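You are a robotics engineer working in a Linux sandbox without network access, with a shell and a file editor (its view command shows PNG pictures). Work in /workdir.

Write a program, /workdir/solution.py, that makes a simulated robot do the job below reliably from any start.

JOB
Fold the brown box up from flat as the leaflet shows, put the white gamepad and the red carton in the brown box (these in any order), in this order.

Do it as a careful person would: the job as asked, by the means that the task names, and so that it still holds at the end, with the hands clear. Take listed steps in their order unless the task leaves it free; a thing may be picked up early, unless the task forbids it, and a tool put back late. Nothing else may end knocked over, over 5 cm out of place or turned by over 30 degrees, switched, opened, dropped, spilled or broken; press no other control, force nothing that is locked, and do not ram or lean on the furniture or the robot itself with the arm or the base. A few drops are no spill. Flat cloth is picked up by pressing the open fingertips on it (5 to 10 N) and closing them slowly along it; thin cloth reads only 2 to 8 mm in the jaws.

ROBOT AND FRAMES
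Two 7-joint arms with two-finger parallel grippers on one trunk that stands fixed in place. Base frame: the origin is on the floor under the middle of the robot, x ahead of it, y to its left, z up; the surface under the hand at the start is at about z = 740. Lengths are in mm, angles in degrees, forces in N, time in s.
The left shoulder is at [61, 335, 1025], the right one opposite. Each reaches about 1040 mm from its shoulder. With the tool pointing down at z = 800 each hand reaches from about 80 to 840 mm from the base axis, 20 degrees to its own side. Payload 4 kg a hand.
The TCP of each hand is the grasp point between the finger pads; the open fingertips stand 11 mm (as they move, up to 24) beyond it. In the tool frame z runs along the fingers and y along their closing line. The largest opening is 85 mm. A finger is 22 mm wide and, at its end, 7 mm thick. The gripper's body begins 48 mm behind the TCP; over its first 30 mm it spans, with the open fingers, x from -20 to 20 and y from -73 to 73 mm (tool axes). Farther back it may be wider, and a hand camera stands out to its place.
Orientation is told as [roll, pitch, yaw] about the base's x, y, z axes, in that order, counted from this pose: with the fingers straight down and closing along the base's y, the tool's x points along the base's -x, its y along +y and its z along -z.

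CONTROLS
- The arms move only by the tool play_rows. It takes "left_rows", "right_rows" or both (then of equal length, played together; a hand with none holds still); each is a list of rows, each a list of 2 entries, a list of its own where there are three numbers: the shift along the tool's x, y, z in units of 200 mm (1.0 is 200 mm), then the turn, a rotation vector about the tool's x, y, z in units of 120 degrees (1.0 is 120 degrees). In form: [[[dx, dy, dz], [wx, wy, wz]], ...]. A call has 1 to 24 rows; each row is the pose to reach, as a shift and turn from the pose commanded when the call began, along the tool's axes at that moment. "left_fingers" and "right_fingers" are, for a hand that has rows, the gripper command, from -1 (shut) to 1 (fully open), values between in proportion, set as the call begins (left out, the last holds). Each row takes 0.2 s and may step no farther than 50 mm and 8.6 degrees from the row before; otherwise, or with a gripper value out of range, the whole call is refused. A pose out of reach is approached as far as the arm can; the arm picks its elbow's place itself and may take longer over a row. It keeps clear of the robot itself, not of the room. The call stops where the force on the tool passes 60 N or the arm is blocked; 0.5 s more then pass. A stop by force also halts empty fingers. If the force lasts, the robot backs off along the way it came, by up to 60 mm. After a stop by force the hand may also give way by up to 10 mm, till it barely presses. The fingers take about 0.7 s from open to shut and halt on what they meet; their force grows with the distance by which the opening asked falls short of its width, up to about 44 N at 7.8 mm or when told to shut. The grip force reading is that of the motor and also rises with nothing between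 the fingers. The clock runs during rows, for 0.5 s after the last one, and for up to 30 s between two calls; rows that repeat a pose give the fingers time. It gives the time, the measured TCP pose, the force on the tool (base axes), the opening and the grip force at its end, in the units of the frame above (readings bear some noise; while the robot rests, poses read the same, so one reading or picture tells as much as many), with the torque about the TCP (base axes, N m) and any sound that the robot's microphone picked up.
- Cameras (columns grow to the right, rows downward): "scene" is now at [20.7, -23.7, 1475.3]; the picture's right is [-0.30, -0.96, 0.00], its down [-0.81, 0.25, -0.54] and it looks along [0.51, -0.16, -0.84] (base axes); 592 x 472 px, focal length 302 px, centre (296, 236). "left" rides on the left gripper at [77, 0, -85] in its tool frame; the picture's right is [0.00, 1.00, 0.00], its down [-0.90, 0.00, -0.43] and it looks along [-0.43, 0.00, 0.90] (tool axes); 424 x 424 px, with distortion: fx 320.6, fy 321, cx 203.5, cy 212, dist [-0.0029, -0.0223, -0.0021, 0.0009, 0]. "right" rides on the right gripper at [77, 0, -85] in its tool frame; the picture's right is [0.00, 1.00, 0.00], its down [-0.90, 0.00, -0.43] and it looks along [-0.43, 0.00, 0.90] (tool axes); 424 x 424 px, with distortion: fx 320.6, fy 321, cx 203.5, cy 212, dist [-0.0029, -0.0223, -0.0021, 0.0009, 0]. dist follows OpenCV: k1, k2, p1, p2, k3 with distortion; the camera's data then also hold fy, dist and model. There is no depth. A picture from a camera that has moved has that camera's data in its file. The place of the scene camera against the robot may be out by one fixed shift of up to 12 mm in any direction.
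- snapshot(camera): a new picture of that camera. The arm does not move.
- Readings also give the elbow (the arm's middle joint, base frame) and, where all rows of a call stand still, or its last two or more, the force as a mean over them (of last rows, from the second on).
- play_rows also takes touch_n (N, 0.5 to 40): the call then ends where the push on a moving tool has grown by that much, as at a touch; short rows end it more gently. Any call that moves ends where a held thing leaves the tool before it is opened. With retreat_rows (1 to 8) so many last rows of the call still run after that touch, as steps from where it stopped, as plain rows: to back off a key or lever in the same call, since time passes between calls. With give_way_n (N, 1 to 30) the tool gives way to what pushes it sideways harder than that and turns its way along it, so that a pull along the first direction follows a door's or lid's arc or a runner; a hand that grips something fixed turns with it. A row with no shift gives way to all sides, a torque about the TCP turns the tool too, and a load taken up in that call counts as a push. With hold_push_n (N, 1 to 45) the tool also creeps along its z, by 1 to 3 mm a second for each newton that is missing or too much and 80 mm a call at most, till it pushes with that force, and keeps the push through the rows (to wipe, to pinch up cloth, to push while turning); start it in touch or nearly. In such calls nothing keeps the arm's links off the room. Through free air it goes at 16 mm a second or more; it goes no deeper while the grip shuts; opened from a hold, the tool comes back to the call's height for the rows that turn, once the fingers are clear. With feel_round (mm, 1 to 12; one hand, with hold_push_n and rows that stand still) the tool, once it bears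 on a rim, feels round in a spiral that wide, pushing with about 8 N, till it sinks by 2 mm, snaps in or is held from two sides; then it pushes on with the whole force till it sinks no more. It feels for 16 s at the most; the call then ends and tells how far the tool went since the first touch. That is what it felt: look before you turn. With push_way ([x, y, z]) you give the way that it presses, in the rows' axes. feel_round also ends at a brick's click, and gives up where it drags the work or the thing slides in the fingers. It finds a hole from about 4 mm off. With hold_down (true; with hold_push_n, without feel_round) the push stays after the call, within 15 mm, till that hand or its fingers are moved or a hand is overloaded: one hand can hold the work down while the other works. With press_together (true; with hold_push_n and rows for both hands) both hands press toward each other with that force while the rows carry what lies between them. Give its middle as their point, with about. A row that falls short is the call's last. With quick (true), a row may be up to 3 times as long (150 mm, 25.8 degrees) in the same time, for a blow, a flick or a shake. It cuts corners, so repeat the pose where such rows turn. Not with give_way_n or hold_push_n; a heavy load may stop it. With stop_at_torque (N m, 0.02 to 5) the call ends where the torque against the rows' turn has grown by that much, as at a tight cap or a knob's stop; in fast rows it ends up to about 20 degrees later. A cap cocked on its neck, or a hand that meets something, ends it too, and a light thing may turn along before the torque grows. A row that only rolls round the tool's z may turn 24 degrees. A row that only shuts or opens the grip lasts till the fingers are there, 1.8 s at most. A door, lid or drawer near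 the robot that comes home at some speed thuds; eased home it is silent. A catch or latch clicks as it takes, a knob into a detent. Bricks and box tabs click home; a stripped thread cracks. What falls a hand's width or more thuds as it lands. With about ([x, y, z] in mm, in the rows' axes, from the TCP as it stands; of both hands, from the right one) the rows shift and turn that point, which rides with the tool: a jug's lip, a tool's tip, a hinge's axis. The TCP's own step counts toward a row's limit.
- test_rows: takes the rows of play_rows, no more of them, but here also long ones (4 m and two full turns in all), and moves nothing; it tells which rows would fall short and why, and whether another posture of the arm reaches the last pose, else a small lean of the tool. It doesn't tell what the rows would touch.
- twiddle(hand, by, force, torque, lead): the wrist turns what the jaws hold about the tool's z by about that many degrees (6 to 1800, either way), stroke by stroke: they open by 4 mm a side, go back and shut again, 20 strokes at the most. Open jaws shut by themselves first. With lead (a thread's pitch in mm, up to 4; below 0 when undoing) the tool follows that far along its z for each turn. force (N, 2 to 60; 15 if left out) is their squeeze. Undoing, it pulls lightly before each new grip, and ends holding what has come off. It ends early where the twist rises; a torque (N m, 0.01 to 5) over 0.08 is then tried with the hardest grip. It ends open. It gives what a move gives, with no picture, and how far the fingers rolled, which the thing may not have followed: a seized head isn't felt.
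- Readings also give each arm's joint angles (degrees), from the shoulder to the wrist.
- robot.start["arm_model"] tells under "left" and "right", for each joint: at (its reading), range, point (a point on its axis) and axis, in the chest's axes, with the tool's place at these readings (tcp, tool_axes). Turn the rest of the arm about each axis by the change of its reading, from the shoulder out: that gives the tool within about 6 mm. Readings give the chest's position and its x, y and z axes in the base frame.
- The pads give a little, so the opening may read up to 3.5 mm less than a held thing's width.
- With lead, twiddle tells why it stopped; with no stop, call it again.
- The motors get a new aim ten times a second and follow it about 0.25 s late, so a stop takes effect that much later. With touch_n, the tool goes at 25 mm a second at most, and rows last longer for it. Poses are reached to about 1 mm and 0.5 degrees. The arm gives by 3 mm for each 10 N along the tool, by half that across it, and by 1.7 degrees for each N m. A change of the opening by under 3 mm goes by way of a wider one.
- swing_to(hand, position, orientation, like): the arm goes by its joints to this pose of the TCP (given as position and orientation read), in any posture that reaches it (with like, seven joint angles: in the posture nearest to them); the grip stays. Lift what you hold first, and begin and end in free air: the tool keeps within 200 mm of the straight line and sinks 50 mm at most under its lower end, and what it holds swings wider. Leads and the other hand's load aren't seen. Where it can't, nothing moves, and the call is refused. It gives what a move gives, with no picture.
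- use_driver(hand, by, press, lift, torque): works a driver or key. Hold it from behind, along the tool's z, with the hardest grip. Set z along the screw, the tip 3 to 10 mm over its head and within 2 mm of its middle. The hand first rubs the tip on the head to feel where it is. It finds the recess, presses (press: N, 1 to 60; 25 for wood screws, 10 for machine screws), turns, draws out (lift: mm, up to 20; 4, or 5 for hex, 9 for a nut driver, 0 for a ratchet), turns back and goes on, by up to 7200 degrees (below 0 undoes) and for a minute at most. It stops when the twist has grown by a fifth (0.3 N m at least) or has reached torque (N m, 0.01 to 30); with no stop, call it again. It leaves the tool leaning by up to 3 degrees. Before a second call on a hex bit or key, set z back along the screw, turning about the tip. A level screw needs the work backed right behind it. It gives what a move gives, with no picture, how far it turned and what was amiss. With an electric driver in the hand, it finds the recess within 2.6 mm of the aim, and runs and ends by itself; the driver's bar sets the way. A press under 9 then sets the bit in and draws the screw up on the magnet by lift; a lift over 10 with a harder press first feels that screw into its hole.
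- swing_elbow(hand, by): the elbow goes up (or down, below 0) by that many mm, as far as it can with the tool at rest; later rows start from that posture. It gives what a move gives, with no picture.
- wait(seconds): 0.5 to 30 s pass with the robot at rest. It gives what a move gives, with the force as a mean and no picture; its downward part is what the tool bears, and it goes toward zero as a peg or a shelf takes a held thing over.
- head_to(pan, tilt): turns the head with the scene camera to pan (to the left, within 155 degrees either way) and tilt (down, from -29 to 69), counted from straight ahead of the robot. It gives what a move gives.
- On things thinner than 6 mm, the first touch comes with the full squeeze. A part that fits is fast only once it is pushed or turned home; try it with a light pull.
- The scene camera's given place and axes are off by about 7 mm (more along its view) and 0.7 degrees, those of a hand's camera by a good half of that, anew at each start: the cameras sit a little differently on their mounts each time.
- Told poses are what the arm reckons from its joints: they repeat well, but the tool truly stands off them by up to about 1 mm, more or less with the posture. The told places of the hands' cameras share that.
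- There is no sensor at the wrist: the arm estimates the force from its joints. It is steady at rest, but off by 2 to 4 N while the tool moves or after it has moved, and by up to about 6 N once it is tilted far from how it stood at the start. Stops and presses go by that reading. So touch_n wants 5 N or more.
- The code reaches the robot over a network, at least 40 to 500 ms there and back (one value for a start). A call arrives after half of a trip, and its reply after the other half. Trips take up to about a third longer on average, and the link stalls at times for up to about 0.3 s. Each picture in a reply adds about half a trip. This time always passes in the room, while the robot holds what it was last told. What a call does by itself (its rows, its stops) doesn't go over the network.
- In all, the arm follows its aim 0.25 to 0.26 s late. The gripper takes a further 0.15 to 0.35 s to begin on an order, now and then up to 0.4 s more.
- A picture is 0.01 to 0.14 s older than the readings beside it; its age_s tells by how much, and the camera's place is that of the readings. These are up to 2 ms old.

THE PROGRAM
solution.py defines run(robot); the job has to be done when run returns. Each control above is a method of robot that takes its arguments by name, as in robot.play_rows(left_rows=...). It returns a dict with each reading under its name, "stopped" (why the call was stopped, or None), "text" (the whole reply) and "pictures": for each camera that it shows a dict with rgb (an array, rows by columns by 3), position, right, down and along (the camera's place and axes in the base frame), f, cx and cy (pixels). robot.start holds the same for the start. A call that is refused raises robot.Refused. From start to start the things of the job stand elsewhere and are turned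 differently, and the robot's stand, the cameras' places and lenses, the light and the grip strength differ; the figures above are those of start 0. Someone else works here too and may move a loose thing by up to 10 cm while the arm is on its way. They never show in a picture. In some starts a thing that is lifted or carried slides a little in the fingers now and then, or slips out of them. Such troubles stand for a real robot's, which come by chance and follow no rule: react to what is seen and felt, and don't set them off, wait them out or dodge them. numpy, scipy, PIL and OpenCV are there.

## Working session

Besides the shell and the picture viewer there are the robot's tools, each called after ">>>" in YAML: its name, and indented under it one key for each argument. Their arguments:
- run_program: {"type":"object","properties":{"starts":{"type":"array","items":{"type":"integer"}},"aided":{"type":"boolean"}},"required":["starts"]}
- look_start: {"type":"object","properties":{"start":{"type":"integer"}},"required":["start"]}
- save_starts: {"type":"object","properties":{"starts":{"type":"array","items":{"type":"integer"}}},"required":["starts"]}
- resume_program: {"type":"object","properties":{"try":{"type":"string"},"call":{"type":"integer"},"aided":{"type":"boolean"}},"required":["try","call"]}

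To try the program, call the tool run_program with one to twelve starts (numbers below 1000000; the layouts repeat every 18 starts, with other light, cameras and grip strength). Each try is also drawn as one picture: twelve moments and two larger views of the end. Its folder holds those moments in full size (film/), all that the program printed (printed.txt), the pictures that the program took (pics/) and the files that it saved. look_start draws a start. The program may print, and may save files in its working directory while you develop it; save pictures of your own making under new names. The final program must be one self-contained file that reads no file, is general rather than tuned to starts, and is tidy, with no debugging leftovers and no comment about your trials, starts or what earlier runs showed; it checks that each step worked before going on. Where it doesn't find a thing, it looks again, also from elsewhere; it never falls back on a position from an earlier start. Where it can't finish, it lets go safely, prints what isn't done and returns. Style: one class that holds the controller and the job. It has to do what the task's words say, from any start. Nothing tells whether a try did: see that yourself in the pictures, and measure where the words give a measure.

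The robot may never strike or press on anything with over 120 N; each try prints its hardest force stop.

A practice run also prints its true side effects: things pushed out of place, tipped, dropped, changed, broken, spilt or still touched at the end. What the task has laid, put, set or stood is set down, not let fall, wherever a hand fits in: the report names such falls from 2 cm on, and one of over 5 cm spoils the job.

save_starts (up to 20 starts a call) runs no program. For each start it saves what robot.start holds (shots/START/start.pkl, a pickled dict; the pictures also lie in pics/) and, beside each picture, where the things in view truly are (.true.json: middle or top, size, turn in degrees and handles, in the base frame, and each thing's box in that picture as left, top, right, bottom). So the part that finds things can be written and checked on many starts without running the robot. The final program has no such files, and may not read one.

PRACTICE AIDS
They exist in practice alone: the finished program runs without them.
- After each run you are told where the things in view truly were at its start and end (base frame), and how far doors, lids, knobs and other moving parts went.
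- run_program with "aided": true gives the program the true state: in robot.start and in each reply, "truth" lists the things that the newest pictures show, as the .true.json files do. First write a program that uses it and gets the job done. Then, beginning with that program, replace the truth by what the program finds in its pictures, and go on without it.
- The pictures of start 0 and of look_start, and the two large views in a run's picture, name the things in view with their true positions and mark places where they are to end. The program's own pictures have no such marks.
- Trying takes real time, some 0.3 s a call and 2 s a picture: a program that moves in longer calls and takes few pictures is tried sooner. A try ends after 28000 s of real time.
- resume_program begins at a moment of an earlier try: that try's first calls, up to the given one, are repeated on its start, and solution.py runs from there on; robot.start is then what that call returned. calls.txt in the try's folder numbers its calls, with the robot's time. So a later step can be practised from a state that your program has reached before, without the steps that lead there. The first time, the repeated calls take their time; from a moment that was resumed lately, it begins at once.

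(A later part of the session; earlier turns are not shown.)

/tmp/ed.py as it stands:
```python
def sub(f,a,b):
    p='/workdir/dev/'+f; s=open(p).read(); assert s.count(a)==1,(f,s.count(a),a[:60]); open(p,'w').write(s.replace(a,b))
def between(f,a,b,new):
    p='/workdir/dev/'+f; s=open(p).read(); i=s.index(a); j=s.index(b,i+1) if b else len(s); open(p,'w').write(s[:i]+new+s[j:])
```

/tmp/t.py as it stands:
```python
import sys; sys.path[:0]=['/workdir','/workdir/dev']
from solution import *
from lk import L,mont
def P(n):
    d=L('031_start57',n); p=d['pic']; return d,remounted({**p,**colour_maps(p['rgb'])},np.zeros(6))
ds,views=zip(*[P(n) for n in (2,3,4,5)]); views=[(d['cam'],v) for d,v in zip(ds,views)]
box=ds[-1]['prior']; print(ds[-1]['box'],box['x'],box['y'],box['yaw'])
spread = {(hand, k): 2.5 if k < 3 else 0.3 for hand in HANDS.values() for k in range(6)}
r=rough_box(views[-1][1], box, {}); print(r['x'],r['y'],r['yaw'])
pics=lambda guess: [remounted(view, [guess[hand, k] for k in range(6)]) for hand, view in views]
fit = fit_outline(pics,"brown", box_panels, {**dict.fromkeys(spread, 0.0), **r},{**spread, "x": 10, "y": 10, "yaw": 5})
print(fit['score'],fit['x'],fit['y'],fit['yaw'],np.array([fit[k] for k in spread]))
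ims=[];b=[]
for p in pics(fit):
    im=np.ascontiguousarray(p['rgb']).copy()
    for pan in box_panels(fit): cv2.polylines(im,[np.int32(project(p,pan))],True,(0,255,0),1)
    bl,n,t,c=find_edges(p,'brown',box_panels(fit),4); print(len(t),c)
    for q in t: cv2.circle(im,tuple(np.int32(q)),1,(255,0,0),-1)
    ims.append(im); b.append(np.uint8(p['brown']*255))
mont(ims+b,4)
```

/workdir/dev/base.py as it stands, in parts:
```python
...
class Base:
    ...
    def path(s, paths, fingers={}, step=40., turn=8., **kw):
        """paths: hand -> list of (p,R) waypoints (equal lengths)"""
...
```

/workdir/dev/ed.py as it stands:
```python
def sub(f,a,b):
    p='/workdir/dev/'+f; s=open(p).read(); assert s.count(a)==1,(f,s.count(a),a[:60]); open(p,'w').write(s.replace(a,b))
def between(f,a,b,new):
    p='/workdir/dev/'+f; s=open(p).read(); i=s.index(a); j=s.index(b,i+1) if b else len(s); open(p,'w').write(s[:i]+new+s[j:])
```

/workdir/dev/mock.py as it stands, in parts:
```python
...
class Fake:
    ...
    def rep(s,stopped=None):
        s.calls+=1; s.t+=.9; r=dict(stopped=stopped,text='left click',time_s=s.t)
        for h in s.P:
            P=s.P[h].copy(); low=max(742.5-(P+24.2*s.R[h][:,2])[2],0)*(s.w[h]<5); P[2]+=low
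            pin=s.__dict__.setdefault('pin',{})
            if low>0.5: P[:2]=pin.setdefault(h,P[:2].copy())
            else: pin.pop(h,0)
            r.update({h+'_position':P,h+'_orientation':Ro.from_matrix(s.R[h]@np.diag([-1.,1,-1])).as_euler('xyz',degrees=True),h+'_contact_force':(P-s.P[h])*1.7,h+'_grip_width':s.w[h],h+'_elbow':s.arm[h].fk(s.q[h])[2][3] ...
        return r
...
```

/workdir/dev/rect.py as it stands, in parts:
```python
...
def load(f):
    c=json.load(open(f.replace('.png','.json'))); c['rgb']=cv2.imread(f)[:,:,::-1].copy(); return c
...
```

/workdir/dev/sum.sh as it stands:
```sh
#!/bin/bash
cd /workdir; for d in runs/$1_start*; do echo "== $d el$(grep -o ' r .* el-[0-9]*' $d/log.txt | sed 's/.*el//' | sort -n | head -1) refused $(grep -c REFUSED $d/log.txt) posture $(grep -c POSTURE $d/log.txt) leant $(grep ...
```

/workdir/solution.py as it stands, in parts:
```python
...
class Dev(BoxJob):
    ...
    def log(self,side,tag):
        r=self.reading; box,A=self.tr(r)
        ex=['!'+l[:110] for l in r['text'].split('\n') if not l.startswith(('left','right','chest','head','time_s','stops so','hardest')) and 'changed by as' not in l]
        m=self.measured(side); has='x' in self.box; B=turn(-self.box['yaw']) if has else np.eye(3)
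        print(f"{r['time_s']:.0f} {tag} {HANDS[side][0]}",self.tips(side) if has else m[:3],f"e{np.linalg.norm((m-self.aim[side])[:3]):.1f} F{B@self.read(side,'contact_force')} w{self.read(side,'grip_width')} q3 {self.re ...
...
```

View /workdir/pics/m.png

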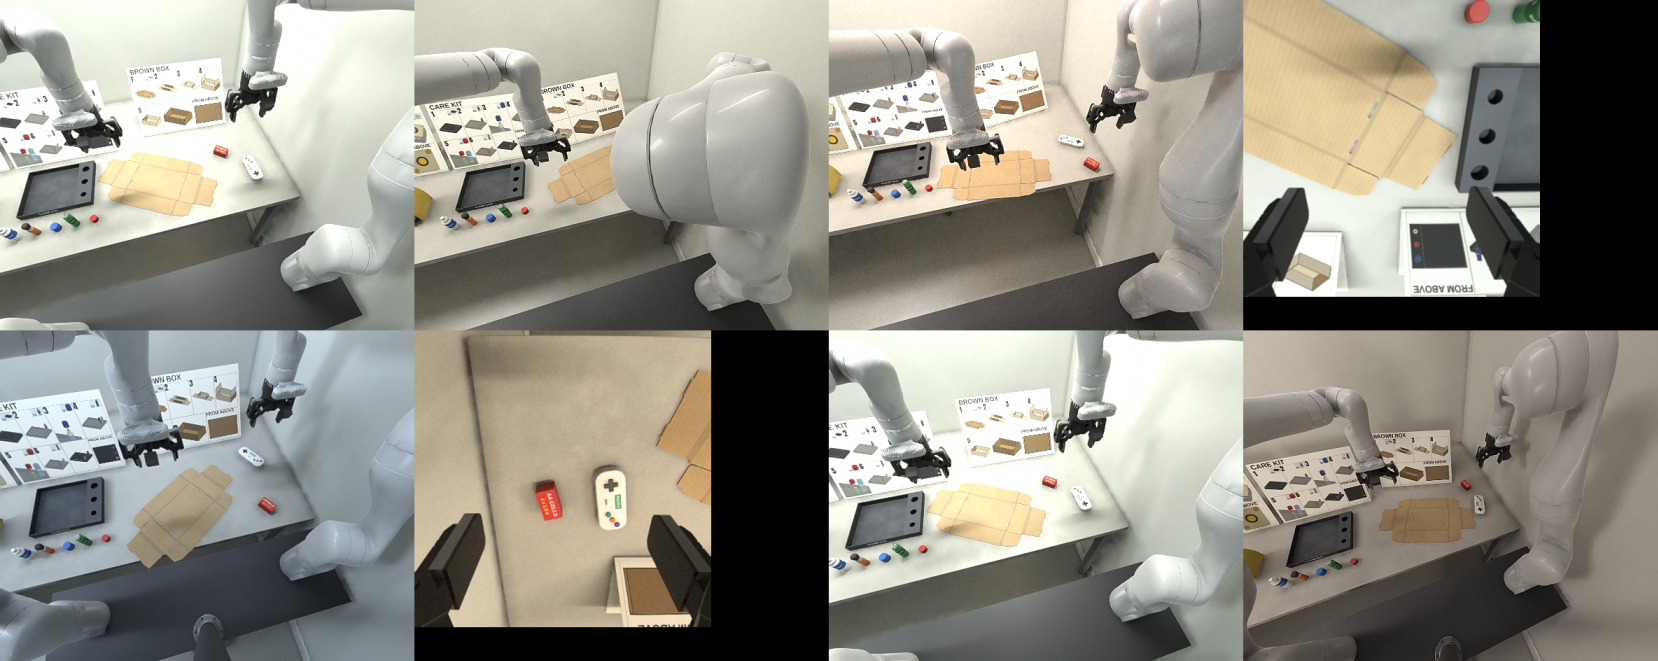

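```bash
cd /workdir; cat > /tmp/e.py <<'EOF'
import sys; sys.path.insert(0,'/workdir/dev')
from ed import *
between('p1_vision.py','    light = rgb.mean(axis=2)','    red, green, blue =','''    light, warmth = rgb.mean(axis=2), np.log(rgb[..., 0] / rgb[..., 2])
    bright = light >= 0.55 * np.percentile(light, 90)
    colours = rgb / np.median(rgb[bright & (abs(warmth - np.percentile(warmth[bright], 10)) < 0.15)], axis=0)
''')
EOF
python3 /tmp/e.py; sed -i 's/if low>0.5: P\[:2\]/if (P+24.2*s.R[h][:,2])[2]<744.1 and low>0 and "press" in [f.name for f in traceback.extract_stack()] or low>8: P[:2]/; s/pin.setdefault(h,P\[:2\].copy())/pin.setdefault(h,s.__dict__.get("lastfree",{}).get(h,P[:2].copy()))/; s/            else: pin.pop(h,0)/            else: pin.pop(h,0); s.__dict__.setdefault("lastfree",{})[h]=P[:2].copy()/' dev/mock.py; dev/mk.sh < dev/run_fold.py; python3 dev/mock.py 9 5; python3 /tmp/t.py | head -3
cat > /tmp/c2.py <<'EOF'
import sys,glob,pickle; sys.path[:0]=['/workdir','/workdir/dev']
from solution import *
out=[]
for f in sorted(glob.glob('runs/03[01]_*/look_*.pkl')+glob.glob('runs/029_*/look_*.pkl')):
    d=pickle.load(open(f,'rb')); rgb=cv2.GaussianBlur(np.float32(d['pic']['rgb']),(0,0),.7)[::3,::3]+8
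    light, warmth = rgb.mean(axis=2), np.log(rgb[..., 0] / rgb[..., 2]); bright = light >= 0.55 * np.percentile(light, 90)
    g=bright & (abs(warmth - np.percentile(warmth[bright], 10)) < 0.15)
    out.append((f[5:16],d['cam'],np.median(warmth[g]),g.sum()/bright.sum(),f[-6:-4]))
import collections; G=collections.defaultdict(list)
for r,c,w,s,n in out: G[r,c].append((w,s,n))
for k,v in G.items():
    w=np.array([x[0] for x in v]); 
    if np.ptp(w)>.04 or min(x[1] for x in v)<.3: print(k,np.ptp(w).round(3),round(min(x[1] for x in v),2))
print(len(out),min(o[3] for o in out))
EOF
python3 /tmp/c2.py
```

```text
9 True {'white gamepad': [1.0, 24.0], 'red carton': [1.0, -68.0]} 530 202 -355 Done: the box is folded up and both things lie in it.
5 True {'white gamepad': [-0.0, 23.0], 'red carton': [0.0, -69.0]} 541 207 -386 Done: the box is folded up and both things lie in it.
[515.  51. -28.] 513.7083487540115 59.10254037844388 -30.0
513.7083487540115 43.10254037844388 -28.0
0.9323979591836735 513.9205702059932 51.581417334777356 -28.414348896054015 [-0.9 -0.1  3.1  0.1 -0.1 -0.1  0.4  2.2  7.2  0.2  0.1  0.2]
931 0.3867067159581023
```

>>> run_program:
  starts: [54,55,57,62,45,68,51,71,40,41]
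  aided: true

```text
start 54: the program ran to its end; ended at 689 s after 282 calls; force stops 2, the hardest at 60 N; side effects: none; picture: runs/039_start54/film.png
truly, at the start (base frame, mm): brown box middle [477.0, -23.0, 741.0], turned 73.0 degrees; white gamepad middle [464.0, -344.0, 752.0], turned 137.0 degrees; brown box inside top [473.0, -22.0, 743.0], turned 73.0 degrees; red carton middle [598.0, -240.0, 755.0], turned -177.0 degrees; brown box back wall middle [383.0, 5.0, 741.0], turned to 0.0 degrees (shut 90.0, open 0.0); brown box right outer wall middle [517.0, 111.0, 741.0], turned to 0.0 degrees (shut 90.0, open 0.0); brown box right back ear middle [423.0, 134.0, 741.0], turned to 0.0 degrees (shut 90.0, open 0.0); brown box front wall middle [571.0, -51.0, 741.0], turned to 0.0 degrees (shut 90.0, open 0.0); brown box right wall top middle [527.0, 145.0, 741.0], turned to 0.0 degrees (shut 90.0, open 0.0); brown box right front ear middle [608.0, 79.0, 741.0], turned to 0.0 degrees (shut 90.0, open 0.0); brown box right inner wall middle [537.0, 178.0, 741.0], turned to 0.0 degrees (shut 90.0, open 0.0); brown box left outer wall middle [437.0, -157.0, 741.0], turned to 0.0 degrees (shut 90.0, open 0.0); brown box left back ear middle [346.0, -124.0, 741.0], turned to 0.0 degrees (shut 90.0, open 0.0); brown box left front ear middle [531.0, -180.0, 741.0], turned to 0.0 degrees (shut 90.0, open 0.0); brown box left wall top middle [427.0, -190.0, 741.0], turned to 0.0 degrees (shut 90.0, open 0.0); brown box left inner wall middle [417.0, -223.0, 741.0], turned to 0.0 degrees (shut 90.0, open 0.0)
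truly, at the end (base frame, mm): brown box middle [479.0, -24.0, 741.0], turned 70.0 degrees; white gamepad middle [486.0, -3.0, 755.0], turned 70.0 degrees; brown box inside top [475.0, -23.0, 743.0], turned 70.0 degrees; red carton middle [454.0, -88.0, 758.0], turned 160.0 degrees; swab tube middle [405.0, 354.0, 780.0], turned -90.0 degrees; red tube cap middle [405.0, 291.0, 750.0], turned 90.0 degrees; brown box left wall top middle [443.0, -123.0, 804.0], turned to 93.7 degrees (shut 90.0, open 0.0); blue spray cap middle [405.0, 417.0, 753.0], turned 90.0 degrees; dusting brush middle [405.0, 480.0, 777.0], turned -90.0 degrees; brown box left front ear middle [479.0, -136.0, 773.0], turned to 89.6 degrees (shut 90.0, open 0.0); brown box left outer wall middle [442.0, -126.0, 773.0], turned to 89.6 degrees (shut 90.0, open 0.0); black tray middle [570.0, 425.0, 754.0], turned -90.0 degrees; brown box left inner wall middle [444.0, -120.0, 773.0], turned to 85.7 degrees (shut 90.0, open 0.0); brown box left back ear middle [408.0, -111.0, 772.0], turned to 89.6 degrees (shut 90.0, open 0.0); brown box right wall top middle [515.0, 75.0, 804.0], turned to 93.9 degrees (shut 90.0, open 0.0); pocket spray middle [405.0, 543.0, 783.0], turned -90.0 degrees
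truly, parts that move: brown box back wall turns from 90 (shut) to 0 (open) degrees: 0 at the start, 0 to 150.9 on the way, 89.7 at the end; brown box right outer wall turns from 90 (shut) to 0 (open) degrees: 0 at the start, 0 to 90.4 on the way, 89.6 at the end; brown box right back ear turns from 90 (shut) to 0 (open) degrees: 0 at the start, -44 to 160.5 on the way, 89.6 at the end; brown box front wall turns from 90 (shut) to 0 (open) degrees: 0 at the start, 0 to 146.8 on the way, 87.3 at the end; brown box right wall top turns from 90 (shut) to 0 (open) degrees: 0 at the start, 0 to 98.9 on the way, 93.9 at the end; brown box right front ear turns from 90 (shut) to 0 (open) degrees: 0 at the start, -27.9 to 159.3 on the way, 89.6 at the end; brown box right inner wall turns from 90 (shut) to 0 (open) degrees: 0 at the start, -0.1 to 110.4 on the way, 85.5 at the end; brown box left outer wall turns from 90 (shut) to 0 (open) degrees: 0 at the start, 0 to 90.4 on the way, 89.6 at the end
True ['white gamepad', 'red carton']

start 55: the program ran to its end; ended at 595 s after 247 calls; force stops 0; side effects: none; picture: runs/039_start55/film.png
truly, at the start (base frame, mm): brown box middle [516.0, -27.0, 741.0], turned 129.0 degrees; white gamepad middle [463.0, -399.0, 752.0], turned 66.0 degrees; brown box inside top [513.0, -29.0, 743.0], turned 129.0 degrees; red carton middle [578.0, -341.0, 755.0], turned -172.0 degrees; brown box right outer wall middle [428.0, 83.0, 741.0], turned to 0.0 degrees (shut 90.0, open 0.0); brown box right wall top middle [406.0, 110.0, 741.0], turned to 0.0 degrees (shut 90.0, open 0.0); brown box right front ear middle [507.0, 139.0, 741.0], turned to 0.0 degrees (shut 90.0, open 0.0); brown box right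 inner wall middle [385.0, 136.0, 741.0], turned to 0.0 degrees (shut 90.0, open 0.0); brown box right back ear middle [356.0, 18.0, 741.0], turned to 0.0 degrees (shut 90.0, open 0.0); brown box front wall middle [592.0, 35.0, 741.0], turned to 0.0 degrees (shut 90.0, open 0.0); brown box back wall middle [439.0, -88.0, 741.0], turned to 0.0 degrees (shut 90.0, open 0.0); brown box left back ear middle [525.0, -192.0, 741.0], turned to 0.0 degrees (shut 90.0, open 0.0); red tube cap middle [455.0, 291.0, 750.0], turned 90.0 degrees; swab tube middle [455.0, 354.0, 780.0], turned -90.0 degrees; brown box left outer wall middle [603.0, -136.0, 741.0], turned to 0.0 degrees (shut 90.0, open 0.0); brown box left front ear middle [676.0, -71.0, 741.0], turned to 0.0 degrees (shut 90.0, open 0.0)
truly, at the end (base frame, mm): brown box middle [522.0, -23.0, 741.0], turned 132.0 degrees; white gamepad middle [509.0, -8.0, 755.0], turned 132.0 degrees; brown box inside top [519.0, -26.0, 743.0], turned 132.0 degrees; red carton middle [571.0, -76.0, 758.0], turned -138.0 degrees; swab tube middle [455.0, 354.0, 780.0], turned -90.0 degrees; red tube cap middle [455.0, 291.0, 750.0], turned 90.0 degrees; blue spray cap middle [455.0, 417.0, 753.0], turned 90.0 degrees; dusting brush middle [455.0, 480.0, 777.0], turned -90.0 degrees; brown box left back ear middle [564.0, -127.0, 773.0], turned to 89.6 degrees (shut 90.0, open 0.0); brown box right wall top middle [451.0, 55.0, 804.0], turned to 92.9 degrees (shut 90.0, open 0.0); black tray middle [620.0, 425.0, 754.0], turned -90.0 degrees; brown box left wall top middle [592.0, -102.0, 804.0], turned to 90.8 degrees (shut 90.0, open 0.0); pocket spray middle [455.0, 543.0, 783.0], turned -90.0 degrees; brown box back wall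 middle [471.0, -69.0, 773.0], turned to 87.9 degrees (shut 90.0, open 0.0); brown box right outer wall middle [449.0, 57.0, 773.0], turned to 89.6 degrees (shut 90.0, open 0.0); brown box left outer wall middle [594.0, -104.0, 773.0], turned to 89.5 degrees (shut 90.0, open 0.0)
truly, parts that move: brown box right outer wall turns from 90 (shut) to 0 (open) degrees: 0 at the start, 0 to 90.4 on the way, 89.6 at the end; brown box right wall top turns from 90 (shut) to 0 (open) degrees: 0 at the start, 0 to 99 on the way, 92.9 at the end; brown box right front ear turns from 90 (shut) to 0 (open) degrees: 0 at the start, -27.9 to 158.8 on the way, 89.6 at the end; brown box right inner wall turns from 90 (shut) to 0 (open) degrees: 0 at the start, 0 to 108.8 on the way, 86.4 at the end; brown box right back ear turns from 90 (shut) to 0 (open) degrees: 0 at the start, -32.8 to 163.1 on the way, 89.6 at the end; brown box front wall turns from 90 (shut) to 0 (open) degrees: 0 at the start, 0 to 147 on the way, 87.4 at the end; brown box back wall turns from 90 (shut) to 0 (open) degrees: 0 at the start, 0 to 148.1 on the way, 87.9 at the end; brown box left back ear turns from 90 (shut) to 0 (open) degrees: 0 at the start, -32.8 to 159.6 on the way, 89.6 at the end
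True ['white gamepad', 'red carton']

start 57: the program ran to its end; ended at 670 s after 245 calls; force stops 0; side effects: none; picture: runs/039_start57/film.png
truly, at the start (base frame, mm): brown box middle [515.0, 51.0, 741.0], turned 62.0 degrees; white gamepad middle [471.0, -350.0, 752.0], turned 3.0 degrees; brown box inside top [511.0, 53.0, 743.0], turned 62.0 degrees; red carton middle [589.0, -245.0, 755.0], turned -131.0 degrees; brown box right outer wall middle [581.0, 174.0, 741.0], turned to 0.0 degrees (shut 90.0, open 0.0); brown box right back ear middle [493.0, 216.0, 741.0], turned to 0.0 degrees (shut 90.0, open 0.0); brown box right wall top middle [598.0, 205.0, 741.0], turned to 0.0 degrees (shut 90.0, open 0.0); brown box back wall middle [428.0, 98.0, 741.0], turned to 0.0 degrees (shut 90.0, open 0.0); brown box right inner wall middle [614.0, 235.0, 741.0], turned to 0.0 degrees (shut 90.0, open 0.0); brown box right front ear middle [664.0, 124.0, 741.0], turned to 0.0 degrees (shut 90.0, open 0.0); brown box front wall middle [601.0, 4.0, 741.0], turned to 0.0 degrees (shut 90.0, open 0.0); red tube cap middle [405.0, 291.0, 750.0], turned 90.0 degrees; brown box left inner wall middle [415.0, -133.0, 741.0], turned to 0.0 degrees (shut 90.0, open 0.0); swab tube middle [405.0, 354.0, 780.0], turned -90.0 degrees; brown box left wall top middle [431.0, -103.0, 741.0], turned to 0.0 degrees (shut 90.0, open 0.0); brown box left front ear middle [536.0, -114.0, 741.0], turned to 0.0 degrees (shut 90.0, open 0.0)
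truly, at the end (base frame, mm): brown box middle [518.0, 50.0, 741.0], turned 63.0 degrees; white gamepad middle [528.0, 69.0, 755.0], turned 63.0 degrees; brown box inside top [514.0, 51.0, 743.0], turned 63.0 degrees; red carton middle [485.0, -15.0, 758.0], turned 154.0 degrees; swab tube middle [405.0, 354.0, 780.0], turned -90.0 degrees; red tube cap middle [405.0, 291.0, 750.0], turned 90.0 degrees; blue spray cap middle [405.0, 417.0, 753.0], turned 90.0 degrees; brown box right wall top middle [565.0, 144.0, 804.0], turned to 91.1 degrees (shut 90.0, open 0.0); dusting brush middle [405.0, 480.0, 777.0], turned -90.0 degrees; black tray middle [570.0, 425.0, 754.0], turned -90.0 degrees; brown box right outer wall middle [567.0, 147.0, 773.0], turned to 89.5 degrees (shut 90.0, open 0.0); brown box right inner wall middle [563.0, 140.0, 773.0], turned to 88.2 degrees (shut 90.0, open 0.0); brown box back wall middle [457.0, 80.0, 773.0], turned to 87.3 degrees (shut 90.0, open 0.0); pocket spray middle [405.0, 543.0, 783.0], turned -90.0 degrees; brown box left wall top middle [470.0, -44.0, 804.0], turned to 92.1 degrees (shut 90.0, open 0.0); brown box left outer wall middle [469.0, -47.0, 773.0], turned to 89.5 degrees (shut 90.0, open 0.0)
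truly, parts that move: brown box right outer wall turns from 90 (shut) to 0 (open) degrees: 0 at the start, 0 to 90.4 on the way, 89.5 at the end; brown box right back ear turns from 90 (shut) to 0 (open) degrees: 0 at the start, -28.3 to 160.3 on the way, 89.6 at the end; brown box right wall top turns from 90 (shut) to 0 (open) degrees: 0 at the start, 0 to 98.4 on the way, 91.1 at the end; brown box back wall turns from 90 (shut) to 0 (open) degrees: 0 at the start, 0 to 147.1 on the way, 87.3 at the end; brown box right inner wall turns from 90 (shut) to 0 (open) degrees: 0 at the start, 0 to 110.1 on the way, 88.2 at the end; brown box right front ear turns from 90 (shut) to 0 (open) degrees: 0 at the start, -27.3 to 157.7 on the way, 89.6 at the end; brown box front wall turns from 90 (shut) to 0 (open) degrees: 0 at the start, 0 to 146.2 on the way, 86.9 at the end; brown box left inner wall turns from 90 (shut) to 0 (open) degrees: 0 at the start, 0 to 110.4 on the way, 87.3 at the end
True ['white gamepad', 'red carton']

start 62: the program ran to its end; ended at 707 s after 269 calls; force stops 2, the hardest at 60 N; side effects: none; picture: runs/039_start62/film.png
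truly, at the start (base frame, mm): brown box middle [415.0, 8.0, 741.0], turned -83.0 degrees; white gamepad middle [442.0, -353.0, 752.0], turned -59.0 degrees; brown box inside top [418.0, 9.0, 743.0], turned -83.0 degrees; red carton middle [545.0, -376.0, 755.0], turned -76.0 degrees; brown box front wall middle [317.0, -3.0, 741.0], turned to 0.0 degrees (shut 90.0, open 0.0); brown box back wall middle [512.0, 20.0, 741.0], turned to 0.0 degrees (shut 90.0, open 0.0); brown box right outer wall middle [431.0, -131.0, 741.0], turned to 0.0 degrees (shut 90.0, open 0.0); brown box right front ear middle [335.0, -137.0, 741.0], turned to 0.0 degrees (shut 90.0, open 0.0); brown box left outer wall middle [398.0, 147.0, 741.0], turned to 0.0 degrees (shut 90.0, open 0.0); brown box left front ear middle [302.0, 131.0, 741.0], turned to 0.0 degrees (shut 90.0, open 0.0); brown box right wall top middle [436.0, -165.0, 741.0], turned to 0.0 degrees (shut 90.0, open 0.0); brown box left wall top middle [393.0, 182.0, 741.0], turned to 0.0 degrees (shut 90.0, open 0.0); brown box right back ear middle [527.0, -114.0, 741.0], turned to 0.0 degrees (shut 90.0, open 0.0); brown box left back ear middle [494.0, 154.0, 741.0], turned to 0.0 degrees (shut 90.0, open 0.0); brown box right inner wall middle [440.0, -199.0, 741.0], turned to 0.0 degrees (shut 90.0, open 0.0); brown box left inner wall middle [389.0, 216.0, 741.0], turned to 0.0 degrees (shut 90.0, open 0.0)
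truly, at the end (base frame, mm): brown box middle [418.0, 10.0, 741.0], turned -85.0 degrees; white gamepad middle [414.0, 30.0, 755.0], turned -85.0 degrees; brown box inside top [422.0, 10.0, 743.0], turned -85.0 degrees; red carton middle [423.0, -62.0, 758.0], turned 5.0 degrees; swab tube middle [305.0, 354.0, 780.0], turned -90.0 degrees; black tray middle [470.0, 425.0, 754.0], turned -90.0 degrees; brown box left wall top middle [409.0, 114.0, 804.0], turned to 94.0 degrees (shut 90.0, open 0.0); red tube cap middle [305.0, 291.0, 750.0], turned 90.0 degrees; brown box right wall top middle [428.0, -95.0, 804.0], turned to 92.8 degrees (shut 90.0, open 0.0); brown box left outer wall middle [408.0, 118.0, 773.0], turned to 89.6 degrees (shut 90.0, open 0.0); blue spray cap middle [305.0, 417.0, 753.0], turned 90.0 degrees; brown box left inner wall middle [409.0, 110.0, 773.0], turned to 85.3 degrees (shut 90.0, open 0.0); brown box right outer wall middle [428.0, -99.0, 773.0], turned to 89.6 degrees (shut 90.0, open 0.0); dusting brush middle [305.0, 480.0, 777.0], turned -90.0 degrees; brown box right inner wall middle [427.0, -91.0, 773.0], turned to 86.5 degrees (shut 90.0, open 0.0); care kit leaflet middle [719.0, 415.0, 873.0], turned -90.0 degrees
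truly, parts that move: brown box front wall turns from 90 (shut) to 0 (open) degrees: 0 at the start, 0 to 150.3 on the way, 89.3 at the end; brown box back wall turns from 90 (shut) to 0 (open) degrees: 0 at the start, 0 to 147 on the way, 87.1 at the end; brown box right outer wall turns from 90 (shut) to 0 (open) degrees: 0 at the start, 0 to 90.4 on the way, 89.6 at the end; brown box right front ear turns from 90 (shut) to 0 (open) degrees: 0 at the start, -41.8 to 161.4 on the way, 89.6 at the end; brown box left outer wall turns from 90 (shut) to 0 (open) degrees: 0 at the start, 0 to 90.4 on the way, 89.6 at the end; brown box left front ear turns from 90 (shut) to 0 (open) degrees: 0 at the start, -41.8 to 166.3 on the way, 89.6 at the end; brown box right wall top turns from 90 (shut) to 0 (open) degrees: 0 at the start, 0 to 98.6 on the way, 92.8 at the end; brown box left wall top turns from 90 (shut) to 0 (open) degrees: 0 at the start, 0 to 99.4 on the way, 94 at the end
True ['white gamepad', 'red carton']

start 45: the program ran to its end; ended at 824 s after 297 calls; force stops 2, the hardest at 60 N; side effects: none; picture: runs/039_start45/film.png
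truly, at the start (base frame, mm): brown box middle [637.0, -93.0, 741.0], turned 108.0 degrees; white gamepad middle [572.0, -384.0, 752.0], turned -7.0 degrees; brown box inside top [633.0, -94.0, 743.0], turned 108.0 degrees; red carton middle [711.0, -428.0, 755.0], turned -27.0 degrees; brown box right back ear middle [504.0, 6.0, 741.0], turned to 0.0 degrees (shut 90.0, open 0.0); brown box left back ear middle [585.0, -251.0, 741.0], turned to 0.0 degrees (shut 90.0, open 0.0); brown box right inner wall middle [574.0, 106.0, 741.0], turned to 0.0 degrees (shut 90.0, open 0.0); brown box right wall top middle [585.0, 74.0, 741.0], turned to 0.0 degrees (shut 90.0, open 0.0); brown box right outer wall middle [595.0, 40.0, 741.0], turned to 0.0 degrees (shut 90.0, open 0.0); brown box back wall middle [544.0, -123.0, 741.0], turned to 0.0 degrees (shut 90.0, open 0.0); red tube cap middle [505.0, 241.0, 750.0], turned 90.0 degrees; brown box left inner wall middle [700.0, -293.0, 741.0], turned to 0.0 degrees (shut 90.0, open 0.0); brown box left wall top middle [690.0, -260.0, 741.0], turned to 0.0 degrees (shut 90.0, open 0.0); brown box left outer wall middle [679.0, -227.0, 741.0], turned to 0.0 degrees (shut 90.0, open 0.0); swab tube middle [505.0, 304.0, 780.0], turned -90.0 degrees; brown box right front ear middle [689.0, 64.0, 741.0], turned to 0.0 degrees (shut 90.0, open 0.0)
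truly, at the end (base frame, mm): brown box middle [654.0, -91.0, 741.0], turned 115.0 degrees; white gamepad middle [645.0, -70.0, 755.0], turned -65.0 degrees; brown box inside top [650.0, -92.0, 743.0], turned 115.0 degrees; red carton middle [684.0, -155.0, 758.0], turned 25.0 degrees; swab tube middle [505.0, 304.0, 780.0], turned -90.0 degrees; blue spray cap middle [505.0, 367.0, 753.0], turned 90.0 degrees; dusting brush middle [505.0, 430.0, 777.0], turned -90.0 degrees; red tube cap middle [505.0, 241.0, 750.0], turned 90.0 degrees; pocket spray middle [505.0, 493.0, 783.0], turned -90.0 degrees; brown box back wall middle [592.0, -119.0, 773.0], turned to 87.4 degrees (shut 90.0, open 0.0); brown box left wall top middle [698.0, -187.0, 805.0], turned to 85.8 degrees (shut 90.0, open 0.0); black tray middle [670.0, 375.0, 754.0], turned -90.0 degrees; brown box left inner wall middle [696.0, -183.0, 774.0], turned to 93.6 degrees (shut 90.0, open 0.0); brown box right wall top middle [610.0, 5.0, 805.0], turned to 87.0 degrees (shut 90.0, open 0.0); brown box right outer wall middle [609.0, 8.0, 773.0], turned to 89.5 degrees (shut 90.0, open 0.0); brown box right inner wall middle [612.0, 1.0, 774.0], turned to 92.4 degrees (shut 90.0, open 0.0)
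truly, parts that move: brown box right back ear turns from 90 (shut) to 0 (open) degrees: 0 at the start, -28.8 to 161.9 on the way, 89.6 at the end; brown box left back ear turns from 90 (shut) to 0 (open) degrees: 0 at the start, -28.8 to 159.7 on the way, 89.6 at the end; brown box right inner wall turns from 90 (shut) to 0 (open) degrees: 0 at the start, -0.1 to 108.5 on the way, 92.4 at the end; brown box right wall top turns from 90 (shut) to 0 (open) degrees: 0 at the start, -0.2 to 98.7 on the way, 87 at the end; brown box right outer wall turns from 90 (shut) to 0 (open) degrees: 0 at the start, 0 to 90.5 on the way, 89.5 at the end; brown box back wall turns from 90 (shut) to 0 (open) degrees: 0 at the start, 0 to 147.3 on the way, 87.4 at the end; brown box left inner wall turns from 90 (shut) to 0 (open) degrees: 0 at the start, -0.1 to 110.3 on the way, 93.6 at the end; brown box left wall top turns from 90 (shut) to 0 (open) degrees: 0 at the start, -0.1 to 98.6 on the way, 85.8 at the end
True ['white gamepad', 'red carton']

start 68: the program ran to its end; ended at 639 s after 271 calls; force stops 1, the hardest at 60 N; side effects: none; picture: runs/039_start68/film.png
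truly, at the start (base frame, mm): brown box middle [576.0, 47.0, 741.0], turned 71.0 degrees; white gamepad middle [655.0, -265.0, 752.0], turned 9.0 degrees; brown box inside top [572.0, 49.0, 743.0], turned 71.0 degrees; red carton middle [656.0, -377.0, 755.0], turned 15.0 degrees; brown box left inner wall middle [508.0, -151.0, 741.0], turned to 0.0 degrees (shut 90.0, open 0.0); brown box left wall top middle [520.0, -118.0, 741.0], turned to 0.0 degrees (shut 90.0, open 0.0); brown box left outer wall middle [531.0, -85.0, 741.0], turned to 0.0 degrees (shut 90.0, open 0.0); brown box back wall middle [483.0, 79.0, 741.0], turned to 0.0 degrees (shut 90.0, open 0.0); brown box left front ear middle [624.0, -111.0, 741.0], turned to 0.0 degrees (shut 90.0, open 0.0); brown box left back ear middle [441.0, -49.0, 741.0], turned to 0.0 degrees (shut 90.0, open 0.0); brown box right back ear middle [528.0, 206.0, 741.0], turned to 0.0 degrees (shut 90.0, open 0.0); brown box right outer wall middle [621.0, 180.0, 741.0], turned to 0.0 degrees (shut 90.0, open 0.0); red tube cap middle [505.0, 291.0, 750.0], turned 90.0 degrees; brown box front wall middle [669.0, 16.0, 741.0], turned to 0.0 degrees (shut 90.0, open 0.0); brown box right wall top middle [632.0, 213.0, 741.0], turned to 0.0 degrees (shut 90.0, open 0.0); swab tube middle [505.0, 354.0, 780.0], turned -90.0 degrees
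truly, at the end (base frame, mm): brown box middle [580.0, 47.0, 741.0], turned 68.0 degrees; white gamepad middle [587.0, 68.0, 755.0], turned 68.0 degrees; brown box inside top [576.0, 48.0, 743.0], turned 68.0 degrees; red carton middle [552.0, -20.0, 758.0], turned -22.0 degrees; swab tube middle [505.0, 354.0, 780.0], turned -90.0 degrees; red tube cap middle [505.0, 291.0, 750.0], turned 90.0 degrees; blue spray cap middle [505.0, 417.0, 753.0], turned 90.0 degrees; dusting brush middle [505.0, 480.0, 777.0], turned -90.0 degrees; brown box right wall top middle [620.0, 144.0, 804.0], turned to 90.9 degrees (shut 90.0, open 0.0); pocket spray middle [505.0, 543.0, 783.0], turned -90.0 degrees; brown box right outer wall middle [621.0, 147.0, 773.0], turned to 89.5 degrees (shut 90.0, open 0.0); brown box right inner wall middle [618.0, 141.0, 773.0], turned to 88.5 degrees (shut 90.0, open 0.0); brown box left wall top middle [541.0, -51.0, 805.0], turned to 88.6 degrees (shut 90.0, open 0.0); brown box back wall middle [517.0, 72.0, 773.0], turned to 87.5 degrees (shut 90.0, open 0.0); black tray middle [670.0, 425.0, 754.0], turned -90.0 degrees; brown box left outer wall middle [539.0, -54.0, 773.0], turned to 89.5 degrees (shut 90.0, open 0.0)
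truly, parts that move: brown box left inner wall turns from 90 (shut) to 0 (open) degrees: 0 at the start, -0.1 to 110.4 on the way, 90.7 at the end; brown box left wall top turns from 90 (shut) to 0 (open) degrees: 0 at the start, -0.1 to 98.5 on the way, 88.6 at the end; brown box left outer wall turns from 90 (shut) to 0 (open) degrees: 0 at the start, 0 to 90.4 on the way, 89.5 at the end; brown box back wall turns from 90 (shut) to 0 (open) degrees: 0 at the start, 0 to 147.3 on the way, 87.5 at the end; brown box left front ear turns from 90 (shut) to 0 (open) degrees: 0 at the start, -26.4 to 158.2 on the way, 89.6 at the end; brown box left back ear turns from 90 (shut) to 0 (open) degrees: 0 at the start, -29.2 to 161 on the way, 89.6 at the end; brown box right back ear turns from 90 (shut) to 0 (open) degrees: 0 at the start, -29.2 to 161.6 on the way, 89.6 at the end; brown box right outer wall turns from 90 (shut) to 0 (open) degrees: 0 at the start, 0 to 90.4 on the way, 89.5 at the end
True ['white gamepad', 'red carton']

start 51: the program ran to its end; ended at 531 s after 198 calls; force stops 3, the hardest at 60 N; side effects: none; picture: runs/039_start51/film.png
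truly, at the start (base frame, mm): brown box middle [576.0, -56.0, 741.0], turned -129.0 degrees; white gamepad middle [632.0, -408.0, 752.0], turned -125.0 degrees; brown box inside top [579.0, -58.0, 743.0], turned -129.0 degrees; red carton middle [702.0, -245.0, 755.0], turned 85.0 degrees; brown box left front ear middle [586.0, 110.0, 741.0], turned to 0.0 degrees (shut 90.0, open 0.0); brown box front wall middle [500.0, 6.0, 741.0], turned to 0.0 degrees (shut 90.0, open 0.0); brown box left outer wall middle [664.0, 53.0, 741.0], turned to 0.0 degrees (shut 90.0, open 0.0); brown box left wall top middle [686.0, 80.0, 741.0], turned to 0.0 degrees (shut 90.0, open 0.0); red tube cap middle [455.0, 241.0, 750.0], turned 90.0 degrees; brown box left inner wall middle [708.0, 107.0, 741.0], turned to 0.0 degrees (shut 90.0, open 0.0); swab tube middle [455.0, 304.0, 780.0], turned -90.0 degrees; brown box right inner wall middle [444.0, -218.0, 741.0], turned to 0.0 degrees (shut 90.0, open 0.0); brown box right front ear middle [416.0, -99.0, 741.0], turned to 0.0 degrees (shut 90.0, open 0.0); brown box left back ear middle [736.0, -12.0, 741.0], turned to 0.0 degrees (shut 90.0, open 0.0); brown box right back ear middle [566.0, -221.0, 741.0], turned to 0.0 degrees (shut 90.0, open 0.0); brown box back wall middle [652.0, -117.0, 741.0], turned to 0.0 degrees (shut 90.0, open 0.0)
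truly, at the end (base frame, mm): brown box middle [577.0, -60.0, 741.0], turned -133.0 degrees; white gamepad middle [632.0, -408.0, 752.0], turned -125.0 degrees; brown box inside top [580.0, -63.0, 743.0], turned -133.0 degrees; red carton middle [702.0, -245.0, 755.0], turned 85.0 degrees; swab tube middle [455.0, 304.0, 780.0], turned -90.0 degrees; blue spray cap middle [455.0, 367.0, 753.0], turned 90.0 degrees; dusting brush middle [455.0, 430.0, 777.0], turned -90.0 degrees; red tube cap middle [455.0, 241.0, 750.0], turned 90.0 degrees; brown box right inner wall middle [434.0, -213.0, 742.0], turned to 0.0 degrees (shut 90.0, open 0.0); brown box right back ear middle [534.0, -163.0, 774.0], turned to 90.3 degrees (shut 90.0, open 0.0); pocket spray middle [455.0, 493.0, 783.0], turned -90.0 degrees; brown box right wall top middle [458.0, -188.0, 742.0], turned to 0.0 degrees (shut 90.0, open 0.0); brown box right front ear middle [478.0, -111.0, 773.0], turned to 90.7 degrees (shut 90.0, open 0.0); brown box right outer wall middle [482.0, -162.0, 742.0], turned to 0.2 degrees (shut 90.0, open 0.0); black tray middle [620.0, 375.0, 754.0], turned -90.0 degrees; brown box back wall middle [627.0, -107.0, 773.0], turned to 86.4 degrees (shut 90.0, open 0.0)
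truly, parts that move: brown box left front ear turns from 90 (shut) to 0 (open) degrees: 0 at the start, -30 to 159.7 on the way, 92.1 at the end; brown box front wall turns from 90 (shut) to 0 (open) degrees: 0 at the start, 0 to 147.5 on the way, 87.7 at the end; brown box left outer wall turns from 90 (shut) to 0 (open) degrees: 0 at the start, 0 to 35.1 on the way, 13.5 at the end; brown box left wall top turns from 90 (shut) to 0 (open) degrees: 0 at the start, -0.1 to 2.2 on the way, 0.9 at the end; brown box left inner wall turns from 90 (shut) to 0 (open) degrees: 0 at the start, -0.1 to 1.1 on the way, 0.8 at the end; brown box right inner wall turns from 90 (shut) to 0 (open) degrees: 0 at the start, 0 to 0.1 on the way, 0 at the end; brown box right front ear turns from 90 (shut) to 0 (open) degrees: 0 at the start, -30 to 159.7 on the way, 90.7 at the end; brown box left back ear turns from 90 (shut) to 0 (open) degrees: 0 at the start, -25.6 to 159.7 on the way, 90.8 at the end
False []

start 71: the program ran to its end; ended at 586 s after 241 calls; force stops 0; side effects: none; picture: runs/039_start71/film.png
truly, at the start (base frame, mm): brown box middle [460.0, -36.0, 741.0], turned 101.0 degrees; white gamepad middle [474.0, -370.0, 752.0], turned -162.0 degrees; brown box inside top [456.0, -36.0, 743.0], turned 101.0 degrees; red carton middle [639.0, -196.0, 755.0], turned -37.0 degrees; brown box right front ear middle [529.0, 116.0, 741.0], turned to 0.0 degrees (shut 90.0, open 0.0); brown box right outer wall middle [433.0, 102.0, 741.0], turned to 0.0 degrees (shut 90.0, open 0.0); brown box front wall middle [556.0, -16.0, 741.0], turned to 0.0 degrees (shut 90.0, open 0.0); brown box right wall top middle [426.0, 136.0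, 741.0], turned to 0.0 degrees (shut 90.0, open 0.0); brown box right inner wall middle [419.0, 170.0, 741.0], turned to 0.0 degrees (shut 90.0, open 0.0); brown box right back ear middle [339.0, 78.0, 741.0], turned to 0.0 degrees (shut 90.0, open 0.0); brown box back wall middle [364.0, -55.0, 741.0], turned to 0.0 degrees (shut 90.0, open 0.0); red tube cap middle [405.0, 291.0, 750.0], turned 90.0 degrees; brown box left inner wall middle [501.0, -241.0, 741.0], turned to 0.0 degrees (shut 90.0, open 0.0); brown box left front ear middle [581.0, -149.0, 741.0], turned to 0.0 degrees (shut 90.0, open 0.0); brown box left wall top middle [494.0, -207.0, 741.0], turned to 0.0 degrees (shut 90.0, open 0.0); brown box left outer wall middle [488.0, -173.0, 741.0], turned to 0.0 degrees (shut 90.0, open 0.0)
truly, at the end (base frame, mm): brown box middle [461.0, -35.0, 741.0], turned 104.0 degrees; white gamepad middle [458.0, -16.0, 755.0], turned -77.0 degrees; brown box inside top [457.0, -36.0, 743.0], turned 104.0 degrees; red carton middle [478.0, -107.0, 758.0], turned 14.0 degrees; swab tube middle [405.0, 354.0, 780.0], turned -90.0 degrees; red tube cap middle [405.0, 291.0, 750.0], turned 90.0 degrees; brown box left wall top middle [486.0, -138.0, 804.0], turned to 93.4 degrees (shut 90.0, open 0.0); blue spray cap middle [405.0, 417.0, 753.0], turned 90.0 degrees; dusting brush middle [405.0, 480.0, 777.0], turned -90.0 degrees; brown box left outer wall middle [487.0, -141.0, 773.0], turned to 89.6 degrees (shut 90.0, open 0.0); brown box left inner wall middle [485.0, -134.0, 773.0], turned to 86.0 degrees (shut 90.0, open 0.0); black tray middle [570.0, 425.0, 754.0], turned -90.0 degrees; brown box right wall top middle [437.0, 67.0, 804.0], turned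 to 93.3 degrees (shut 90.0, open 0.0); pocket spray middle [405.0, 543.0, 783.0], turned -90.0 degrees; brown box right outer wall middle [436.0, 70.0, 773.0], turned to 89.6 degrees (shut 90.0, open 0.0); brown box right inner wall middle [438.0, 63.0, 773.0], turned to 86.0 degrees (shut 90.0, open 0.0)
truly, parts that move: brown box right front ear turns from 90 (shut) to 0 (open) degrees: 0 at the start, -27.2 to 158.2 on the way, 89.6 at the end; brown box right outer wall turns from 90 (shut) to 0 (open) degrees: 0 at the start, 0 to 90.4 on the way, 89.6 at the end; brown box front wall turns from 90 (shut) to 0 (open) degrees: 0 at the start, 0 to 146.2 on the way, 86.9 at the end; brown box right wall top turns from 90 (shut) to 0 (open) degrees: 0 at the start, -0.1 to 99.7 on the way, 93.3 at the end; brown box right inner wall turns from 90 (shut) to 0 (open) degrees: 0 at the start, 0 to 111.4 on the way, 86 at the end; brown box right back ear turns from 90 (shut) to 0 (open) degrees: 0 at the start, -41 to 161.5 on the way, 89.6 at the end; brown box back wall turns from 90 (shut) to 0 (open) degrees: 0 at the start, 0 to 150.1 on the way, 89.4 at the end; brown box left inner wall turns from 90 (shut) to 0 (open) degrees: 0 at the start, 0 to 112.7 on the way, 86 at the end
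True ['white gamepad', 'red carton']

start 40: the program ran to its end; ended at 616 s after 257 calls; force stops 0; side effects: none; picture: runs/039_start40/film.png
truly, at the start (base frame, mm): brown box middle [626.0, 16.0, 741.0], turned 81.0 degrees; white gamepad middle [725.0, -367.0, 752.0], turned 55.0 degrees; brown box inside top [622.0, 17.0, 743.0], turned 81.0 degrees; red carton middle [562.0, -405.0, 755.0], turned -145.0 degrees; brown box back wall middle [529.0, 31.0, 741.0], turned to 0.0 degrees (shut 90.0, open 0.0); brown box right back ear middle [551.0, 164.0, 741.0], turned to 0.0 degrees (shut 90.0, open 0.0); brown box right outer wall middle [647.0, 155.0, 741.0], turned to 0.0 degrees (shut 90.0, open 0.0); brown box left back ear middle [509.0, -102.0, 741.0], turned to 0.0 degrees (shut 90.0, open 0.0); brown box right wall top middle [652.0, 189.0, 741.0], turned to 0.0 degrees (shut 90.0, open 0.0); red tube cap middle [605.0, 291.0, 750.0], turned 90.0 degrees; brown box right inner wall middle [658.0, 223.0, 741.0], turned to 0.0 degrees (shut 90.0, open 0.0); brown box left inner wall middle [594.0, -190.0, 741.0], turned to 0.0 degrees (shut 90.0, open 0.0); swab tube middle [605.0, 354.0, 780.0], turned -90.0 degrees; brown box left wall top middle [599.0, -156.0, 741.0], turned to 0.0 degrees (shut 90.0, open 0.0); brown box left outer wall middle [604.0, -122.0, 741.0], turned to 0.0 degrees (shut 90.0, open 0.0); brown box front wall middle [723.0, 1.0, 741.0], turned to 0.0 degrees (shut 90.0, open 0.0)
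truly, at the end (base frame, mm): brown box middle [625.0, 16.0, 741.0], turned 77.0 degrees; white gamepad middle [630.0, 37.0, 755.0], turned 76.0 degrees; brown box inside top [621.0, 17.0, 743.0], turned 77.0 degrees; red carton middle [608.0, -55.0, 758.0], turned 167.0 degrees; swab tube middle [605.0, 354.0, 780.0], turned -90.0 degrees; red tube cap middle [605.0, 291.0, 750.0], turned 90.0 degrees; blue spray cap middle [605.0, 417.0, 753.0], turned 90.0 degrees; dusting brush middle [605.0, 480.0, 777.0], turned -90.0 degrees; brown box left wall top middle [601.0, -86.0, 805.0], turned to 88.3 degrees (shut 90.0, open 0.0); brown box right wall top middle [649.0, 119.0, 805.0], turned to 88.2 degrees (shut 90.0, open 0.0); brown box left outer wall middle [600.0, -89.0, 773.0], turned to 89.5 degrees (shut 90.0, open 0.0); pocket spray middle [605.0, 543.0, 783.0], turned -90.0 degrees; brown box right outer wall middle [650.0, 122.0, 773.0], turned to 89.5 degrees (shut 90.0, open 0.0); brown box right inner wall middle [648.0, 115.0, 774.0], turned to 91.2 degrees (shut 90.0, open 0.0); brown box back wall middle [559.0, 32.0, 773.0], turned to 87.3 degrees (shut 90.0, open 0.0); black tray middle [770.0, 425.0, 754.0], turned -90.0 degrees
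truly, parts that move: brown box back wall turns from 90 (shut) to 0 (open) degrees: 0 at the start, 0 to 147 on the way, 87.3 at the end; brown box right back ear turns from 90 (shut) to 0 (open) degrees: 0 at the start, -27.9 to 160.7 on the way, 89.6 at the end; brown box right outer wall turns from 90 (shut) to 0 (open) degrees: 0 at the start, 0 to 90.5 on the way, 89.5 at the end; brown box left back ear turns from 90 (shut) to 0 (open) degrees: 0 at the start, -27.9 to 160.3 on the way, 89.6 at the end; brown box right wall top turns from 90 (shut) to 0 (open) degrees: 0 at the start, 0 to 99.2 on the way, 88.2 at the end; brown box right inner wall turns from 90 (shut) to 0 (open) degrees: 0 at the start, 0 to 109.7 on the way, 91.2 at the end; brown box left inner wall turns from 90 (shut) to 0 (open) degrees: 0 at the start, -0.1 to 109.8 on the way, 91 at the end; brown box left wall top turns from 90 (shut) to 0 (open) degrees: 0 at the start, 0 to 98.5 on the way, 88.3 at the end
True ['white gamepad', 'red carton']

start 41: the program ran to its end; ended at 649 s after 262 calls; force stops 1, the hardest at 60 N; side effects: none; picture: runs/039_start41/film.png
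truly, at the start (base frame, mm): brown box middle [398.0, -155.0, 741.0], turned 75.0 degrees; white gamepad middle [537.0, -368.0, 752.0], turned -12.0 degrees; brown box inside top [394.0, -154.0, 743.0], turned 75.0 degrees; red carton middle [562.0, -180.0, 755.0], turned -9.0 degrees; brown box right back ear middle [339.0, -1.0, 741.0], turned to 0.0 degrees (shut 90.0, open 0.0); brown box right outer wall middle [434.0, -20.0, 741.0], turned to 0.0 degrees (shut 90.0, open 0.0); brown box right wall top middle [442.0, 14.0, 741.0], turned to 0.0 degrees (shut 90.0, open 0.0); brown box right inner wall middle [451.0, 47.0, 741.0], turned to 0.0 degrees (shut 90.0, open 0.0); brown box back wall middle [303.0, -131.0, 741.0], turned to 0.0 degrees (shut 90.0, open 0.0); brown box right front ear middle [526.0, -50.0, 741.0], turned to 0.0 degrees (shut 90.0, open 0.0); brown box left wall top middle [354.0, -325.0, 741.0], turned to 0.0 degrees (shut 90.0, open 0.0); brown box left inner wall middle [345.0, -358.0, 741.0], turned to 0.0 degrees (shut 90.0, open 0.0); brown box left outer wall middle [363.0, -291.0, 741.0], turned to 0.0 degrees (shut 90.0, open 0.0); brown box left back ear middle [270.0, -261.0, 741.0], turned to 0.0 degrees (shut 90.0, open 0.0); brown box front wall middle [493.0, -180.0, 741.0], turned to 0.0 degrees (shut 90.0, open 0.0); brown box left front ear middle [458.0, -310.0, 741.0], turned to 0.0 degrees (shut 90.0, open 0.0)
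truly, at the end (base frame, mm): brown box middle [401.0, -159.0, 741.0], turned 70.0 degrees; white gamepad middle [408.0, -139.0, 755.0], turned 70.0 degrees; brown box inside top [397.0, -157.0, 743.0], turned 70.0 degrees; red carton middle [376.0, -227.0, 758.0], turned -20.0 degrees; brown box left wall top middle [364.0, -257.0, 804.0], turned to 94.3 degrees (shut 90.0, open 0.0); brown box left outer wall middle [363.0, -261.0, 773.0], turned to 89.6 degrees (shut 90.0, open 0.0); brown box left inner wall middle [366.0, -254.0, 773.0], turned to 85.1 degrees (shut 90.0, open 0.0); brown box front wall middle [464.0, -182.0, 773.0], turned to 87.6 degrees (shut 90.0, open 0.0); swab tube middle [305.0, 354.0, 780.0], turned -90.0 degrees; black tray middle [470.0, 425.0, 754.0], turned -90.0 degrees; red tube cap middle [305.0, 291.0, 750.0], turned 90.0 degrees; blue spray cap middle [305.0, 417.0, 753.0], turned 90.0 degrees; brown box back wall middle [337.0, -135.0, 773.0], turned to 88.2 degrees (shut 90.0, open 0.0); dusting brush middle [305.0, 480.0, 777.0], turned -90.0 degrees; brown box right wall top middle [437.0, -60.0, 805.0], turned to 89.6 degrees (shut 90.0, open 0.0); care kit leaflet middle [719.0, 415.0, 873.0], turned -90.0 degrees
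truly, parts that move: brown box right back ear turns from 90 (shut) to 0 (open) degrees: 0 at the start, -32.9 to 162.5 on the way, 89.6 at the end; brown box right outer wall turns from 90 (shut) to 0 (open) degrees: 0 at the start, 0 to 90.4 on the way, 89.5 at the end; brown box right wall top turns from 90 (shut) to 0 (open) degrees: 0 at the start, 0 to 99.4 on the way, 89.6 at the end; brown box right inner wall turns from 90 (shut) to 0 (open) degrees: 0 at the start, 0 to 110.5 on the way, 89.8 at the end; brown box back wall turns from 90 (shut) to 0 (open) degrees: 0 at the start, 0 to 148.2 on the way, 88.2 at the end; brown box right front ear turns from 90 (shut) to 0 (open) degrees: 0 at the start, -27.9 to 155.8 on the way, 89.6 at the end; brown box left wall top turns from 90 (shut) to 0 (open) degrees: 0 at the start, -0.1 to 99.5 on the way, 94.3 at the end; brown box left inner wall turns from 90 (shut) to 0 (open) degrees: 0 at the start, -0.1 to 109.2 on the way, 85.1 at the end
True ['white gamepad', 'red carton']
```

```bash
cd /workdir; dev/sum.sh 037
```

```text
== runs/037_start* el refused  posture  leant :  grep: runs/037_start*/log.txt: No such file or directory
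grep: runs/037_start*/log.txt: No such file or directory
grep: runs/037_start*/log.txt: No such file or directory
grep: runs/037_start*/log.txt: No such file or directory
grep: runs/037_start*/log.txt: No such file or directory
grep: runs/037_start*/log.txt: No such file or directory
```

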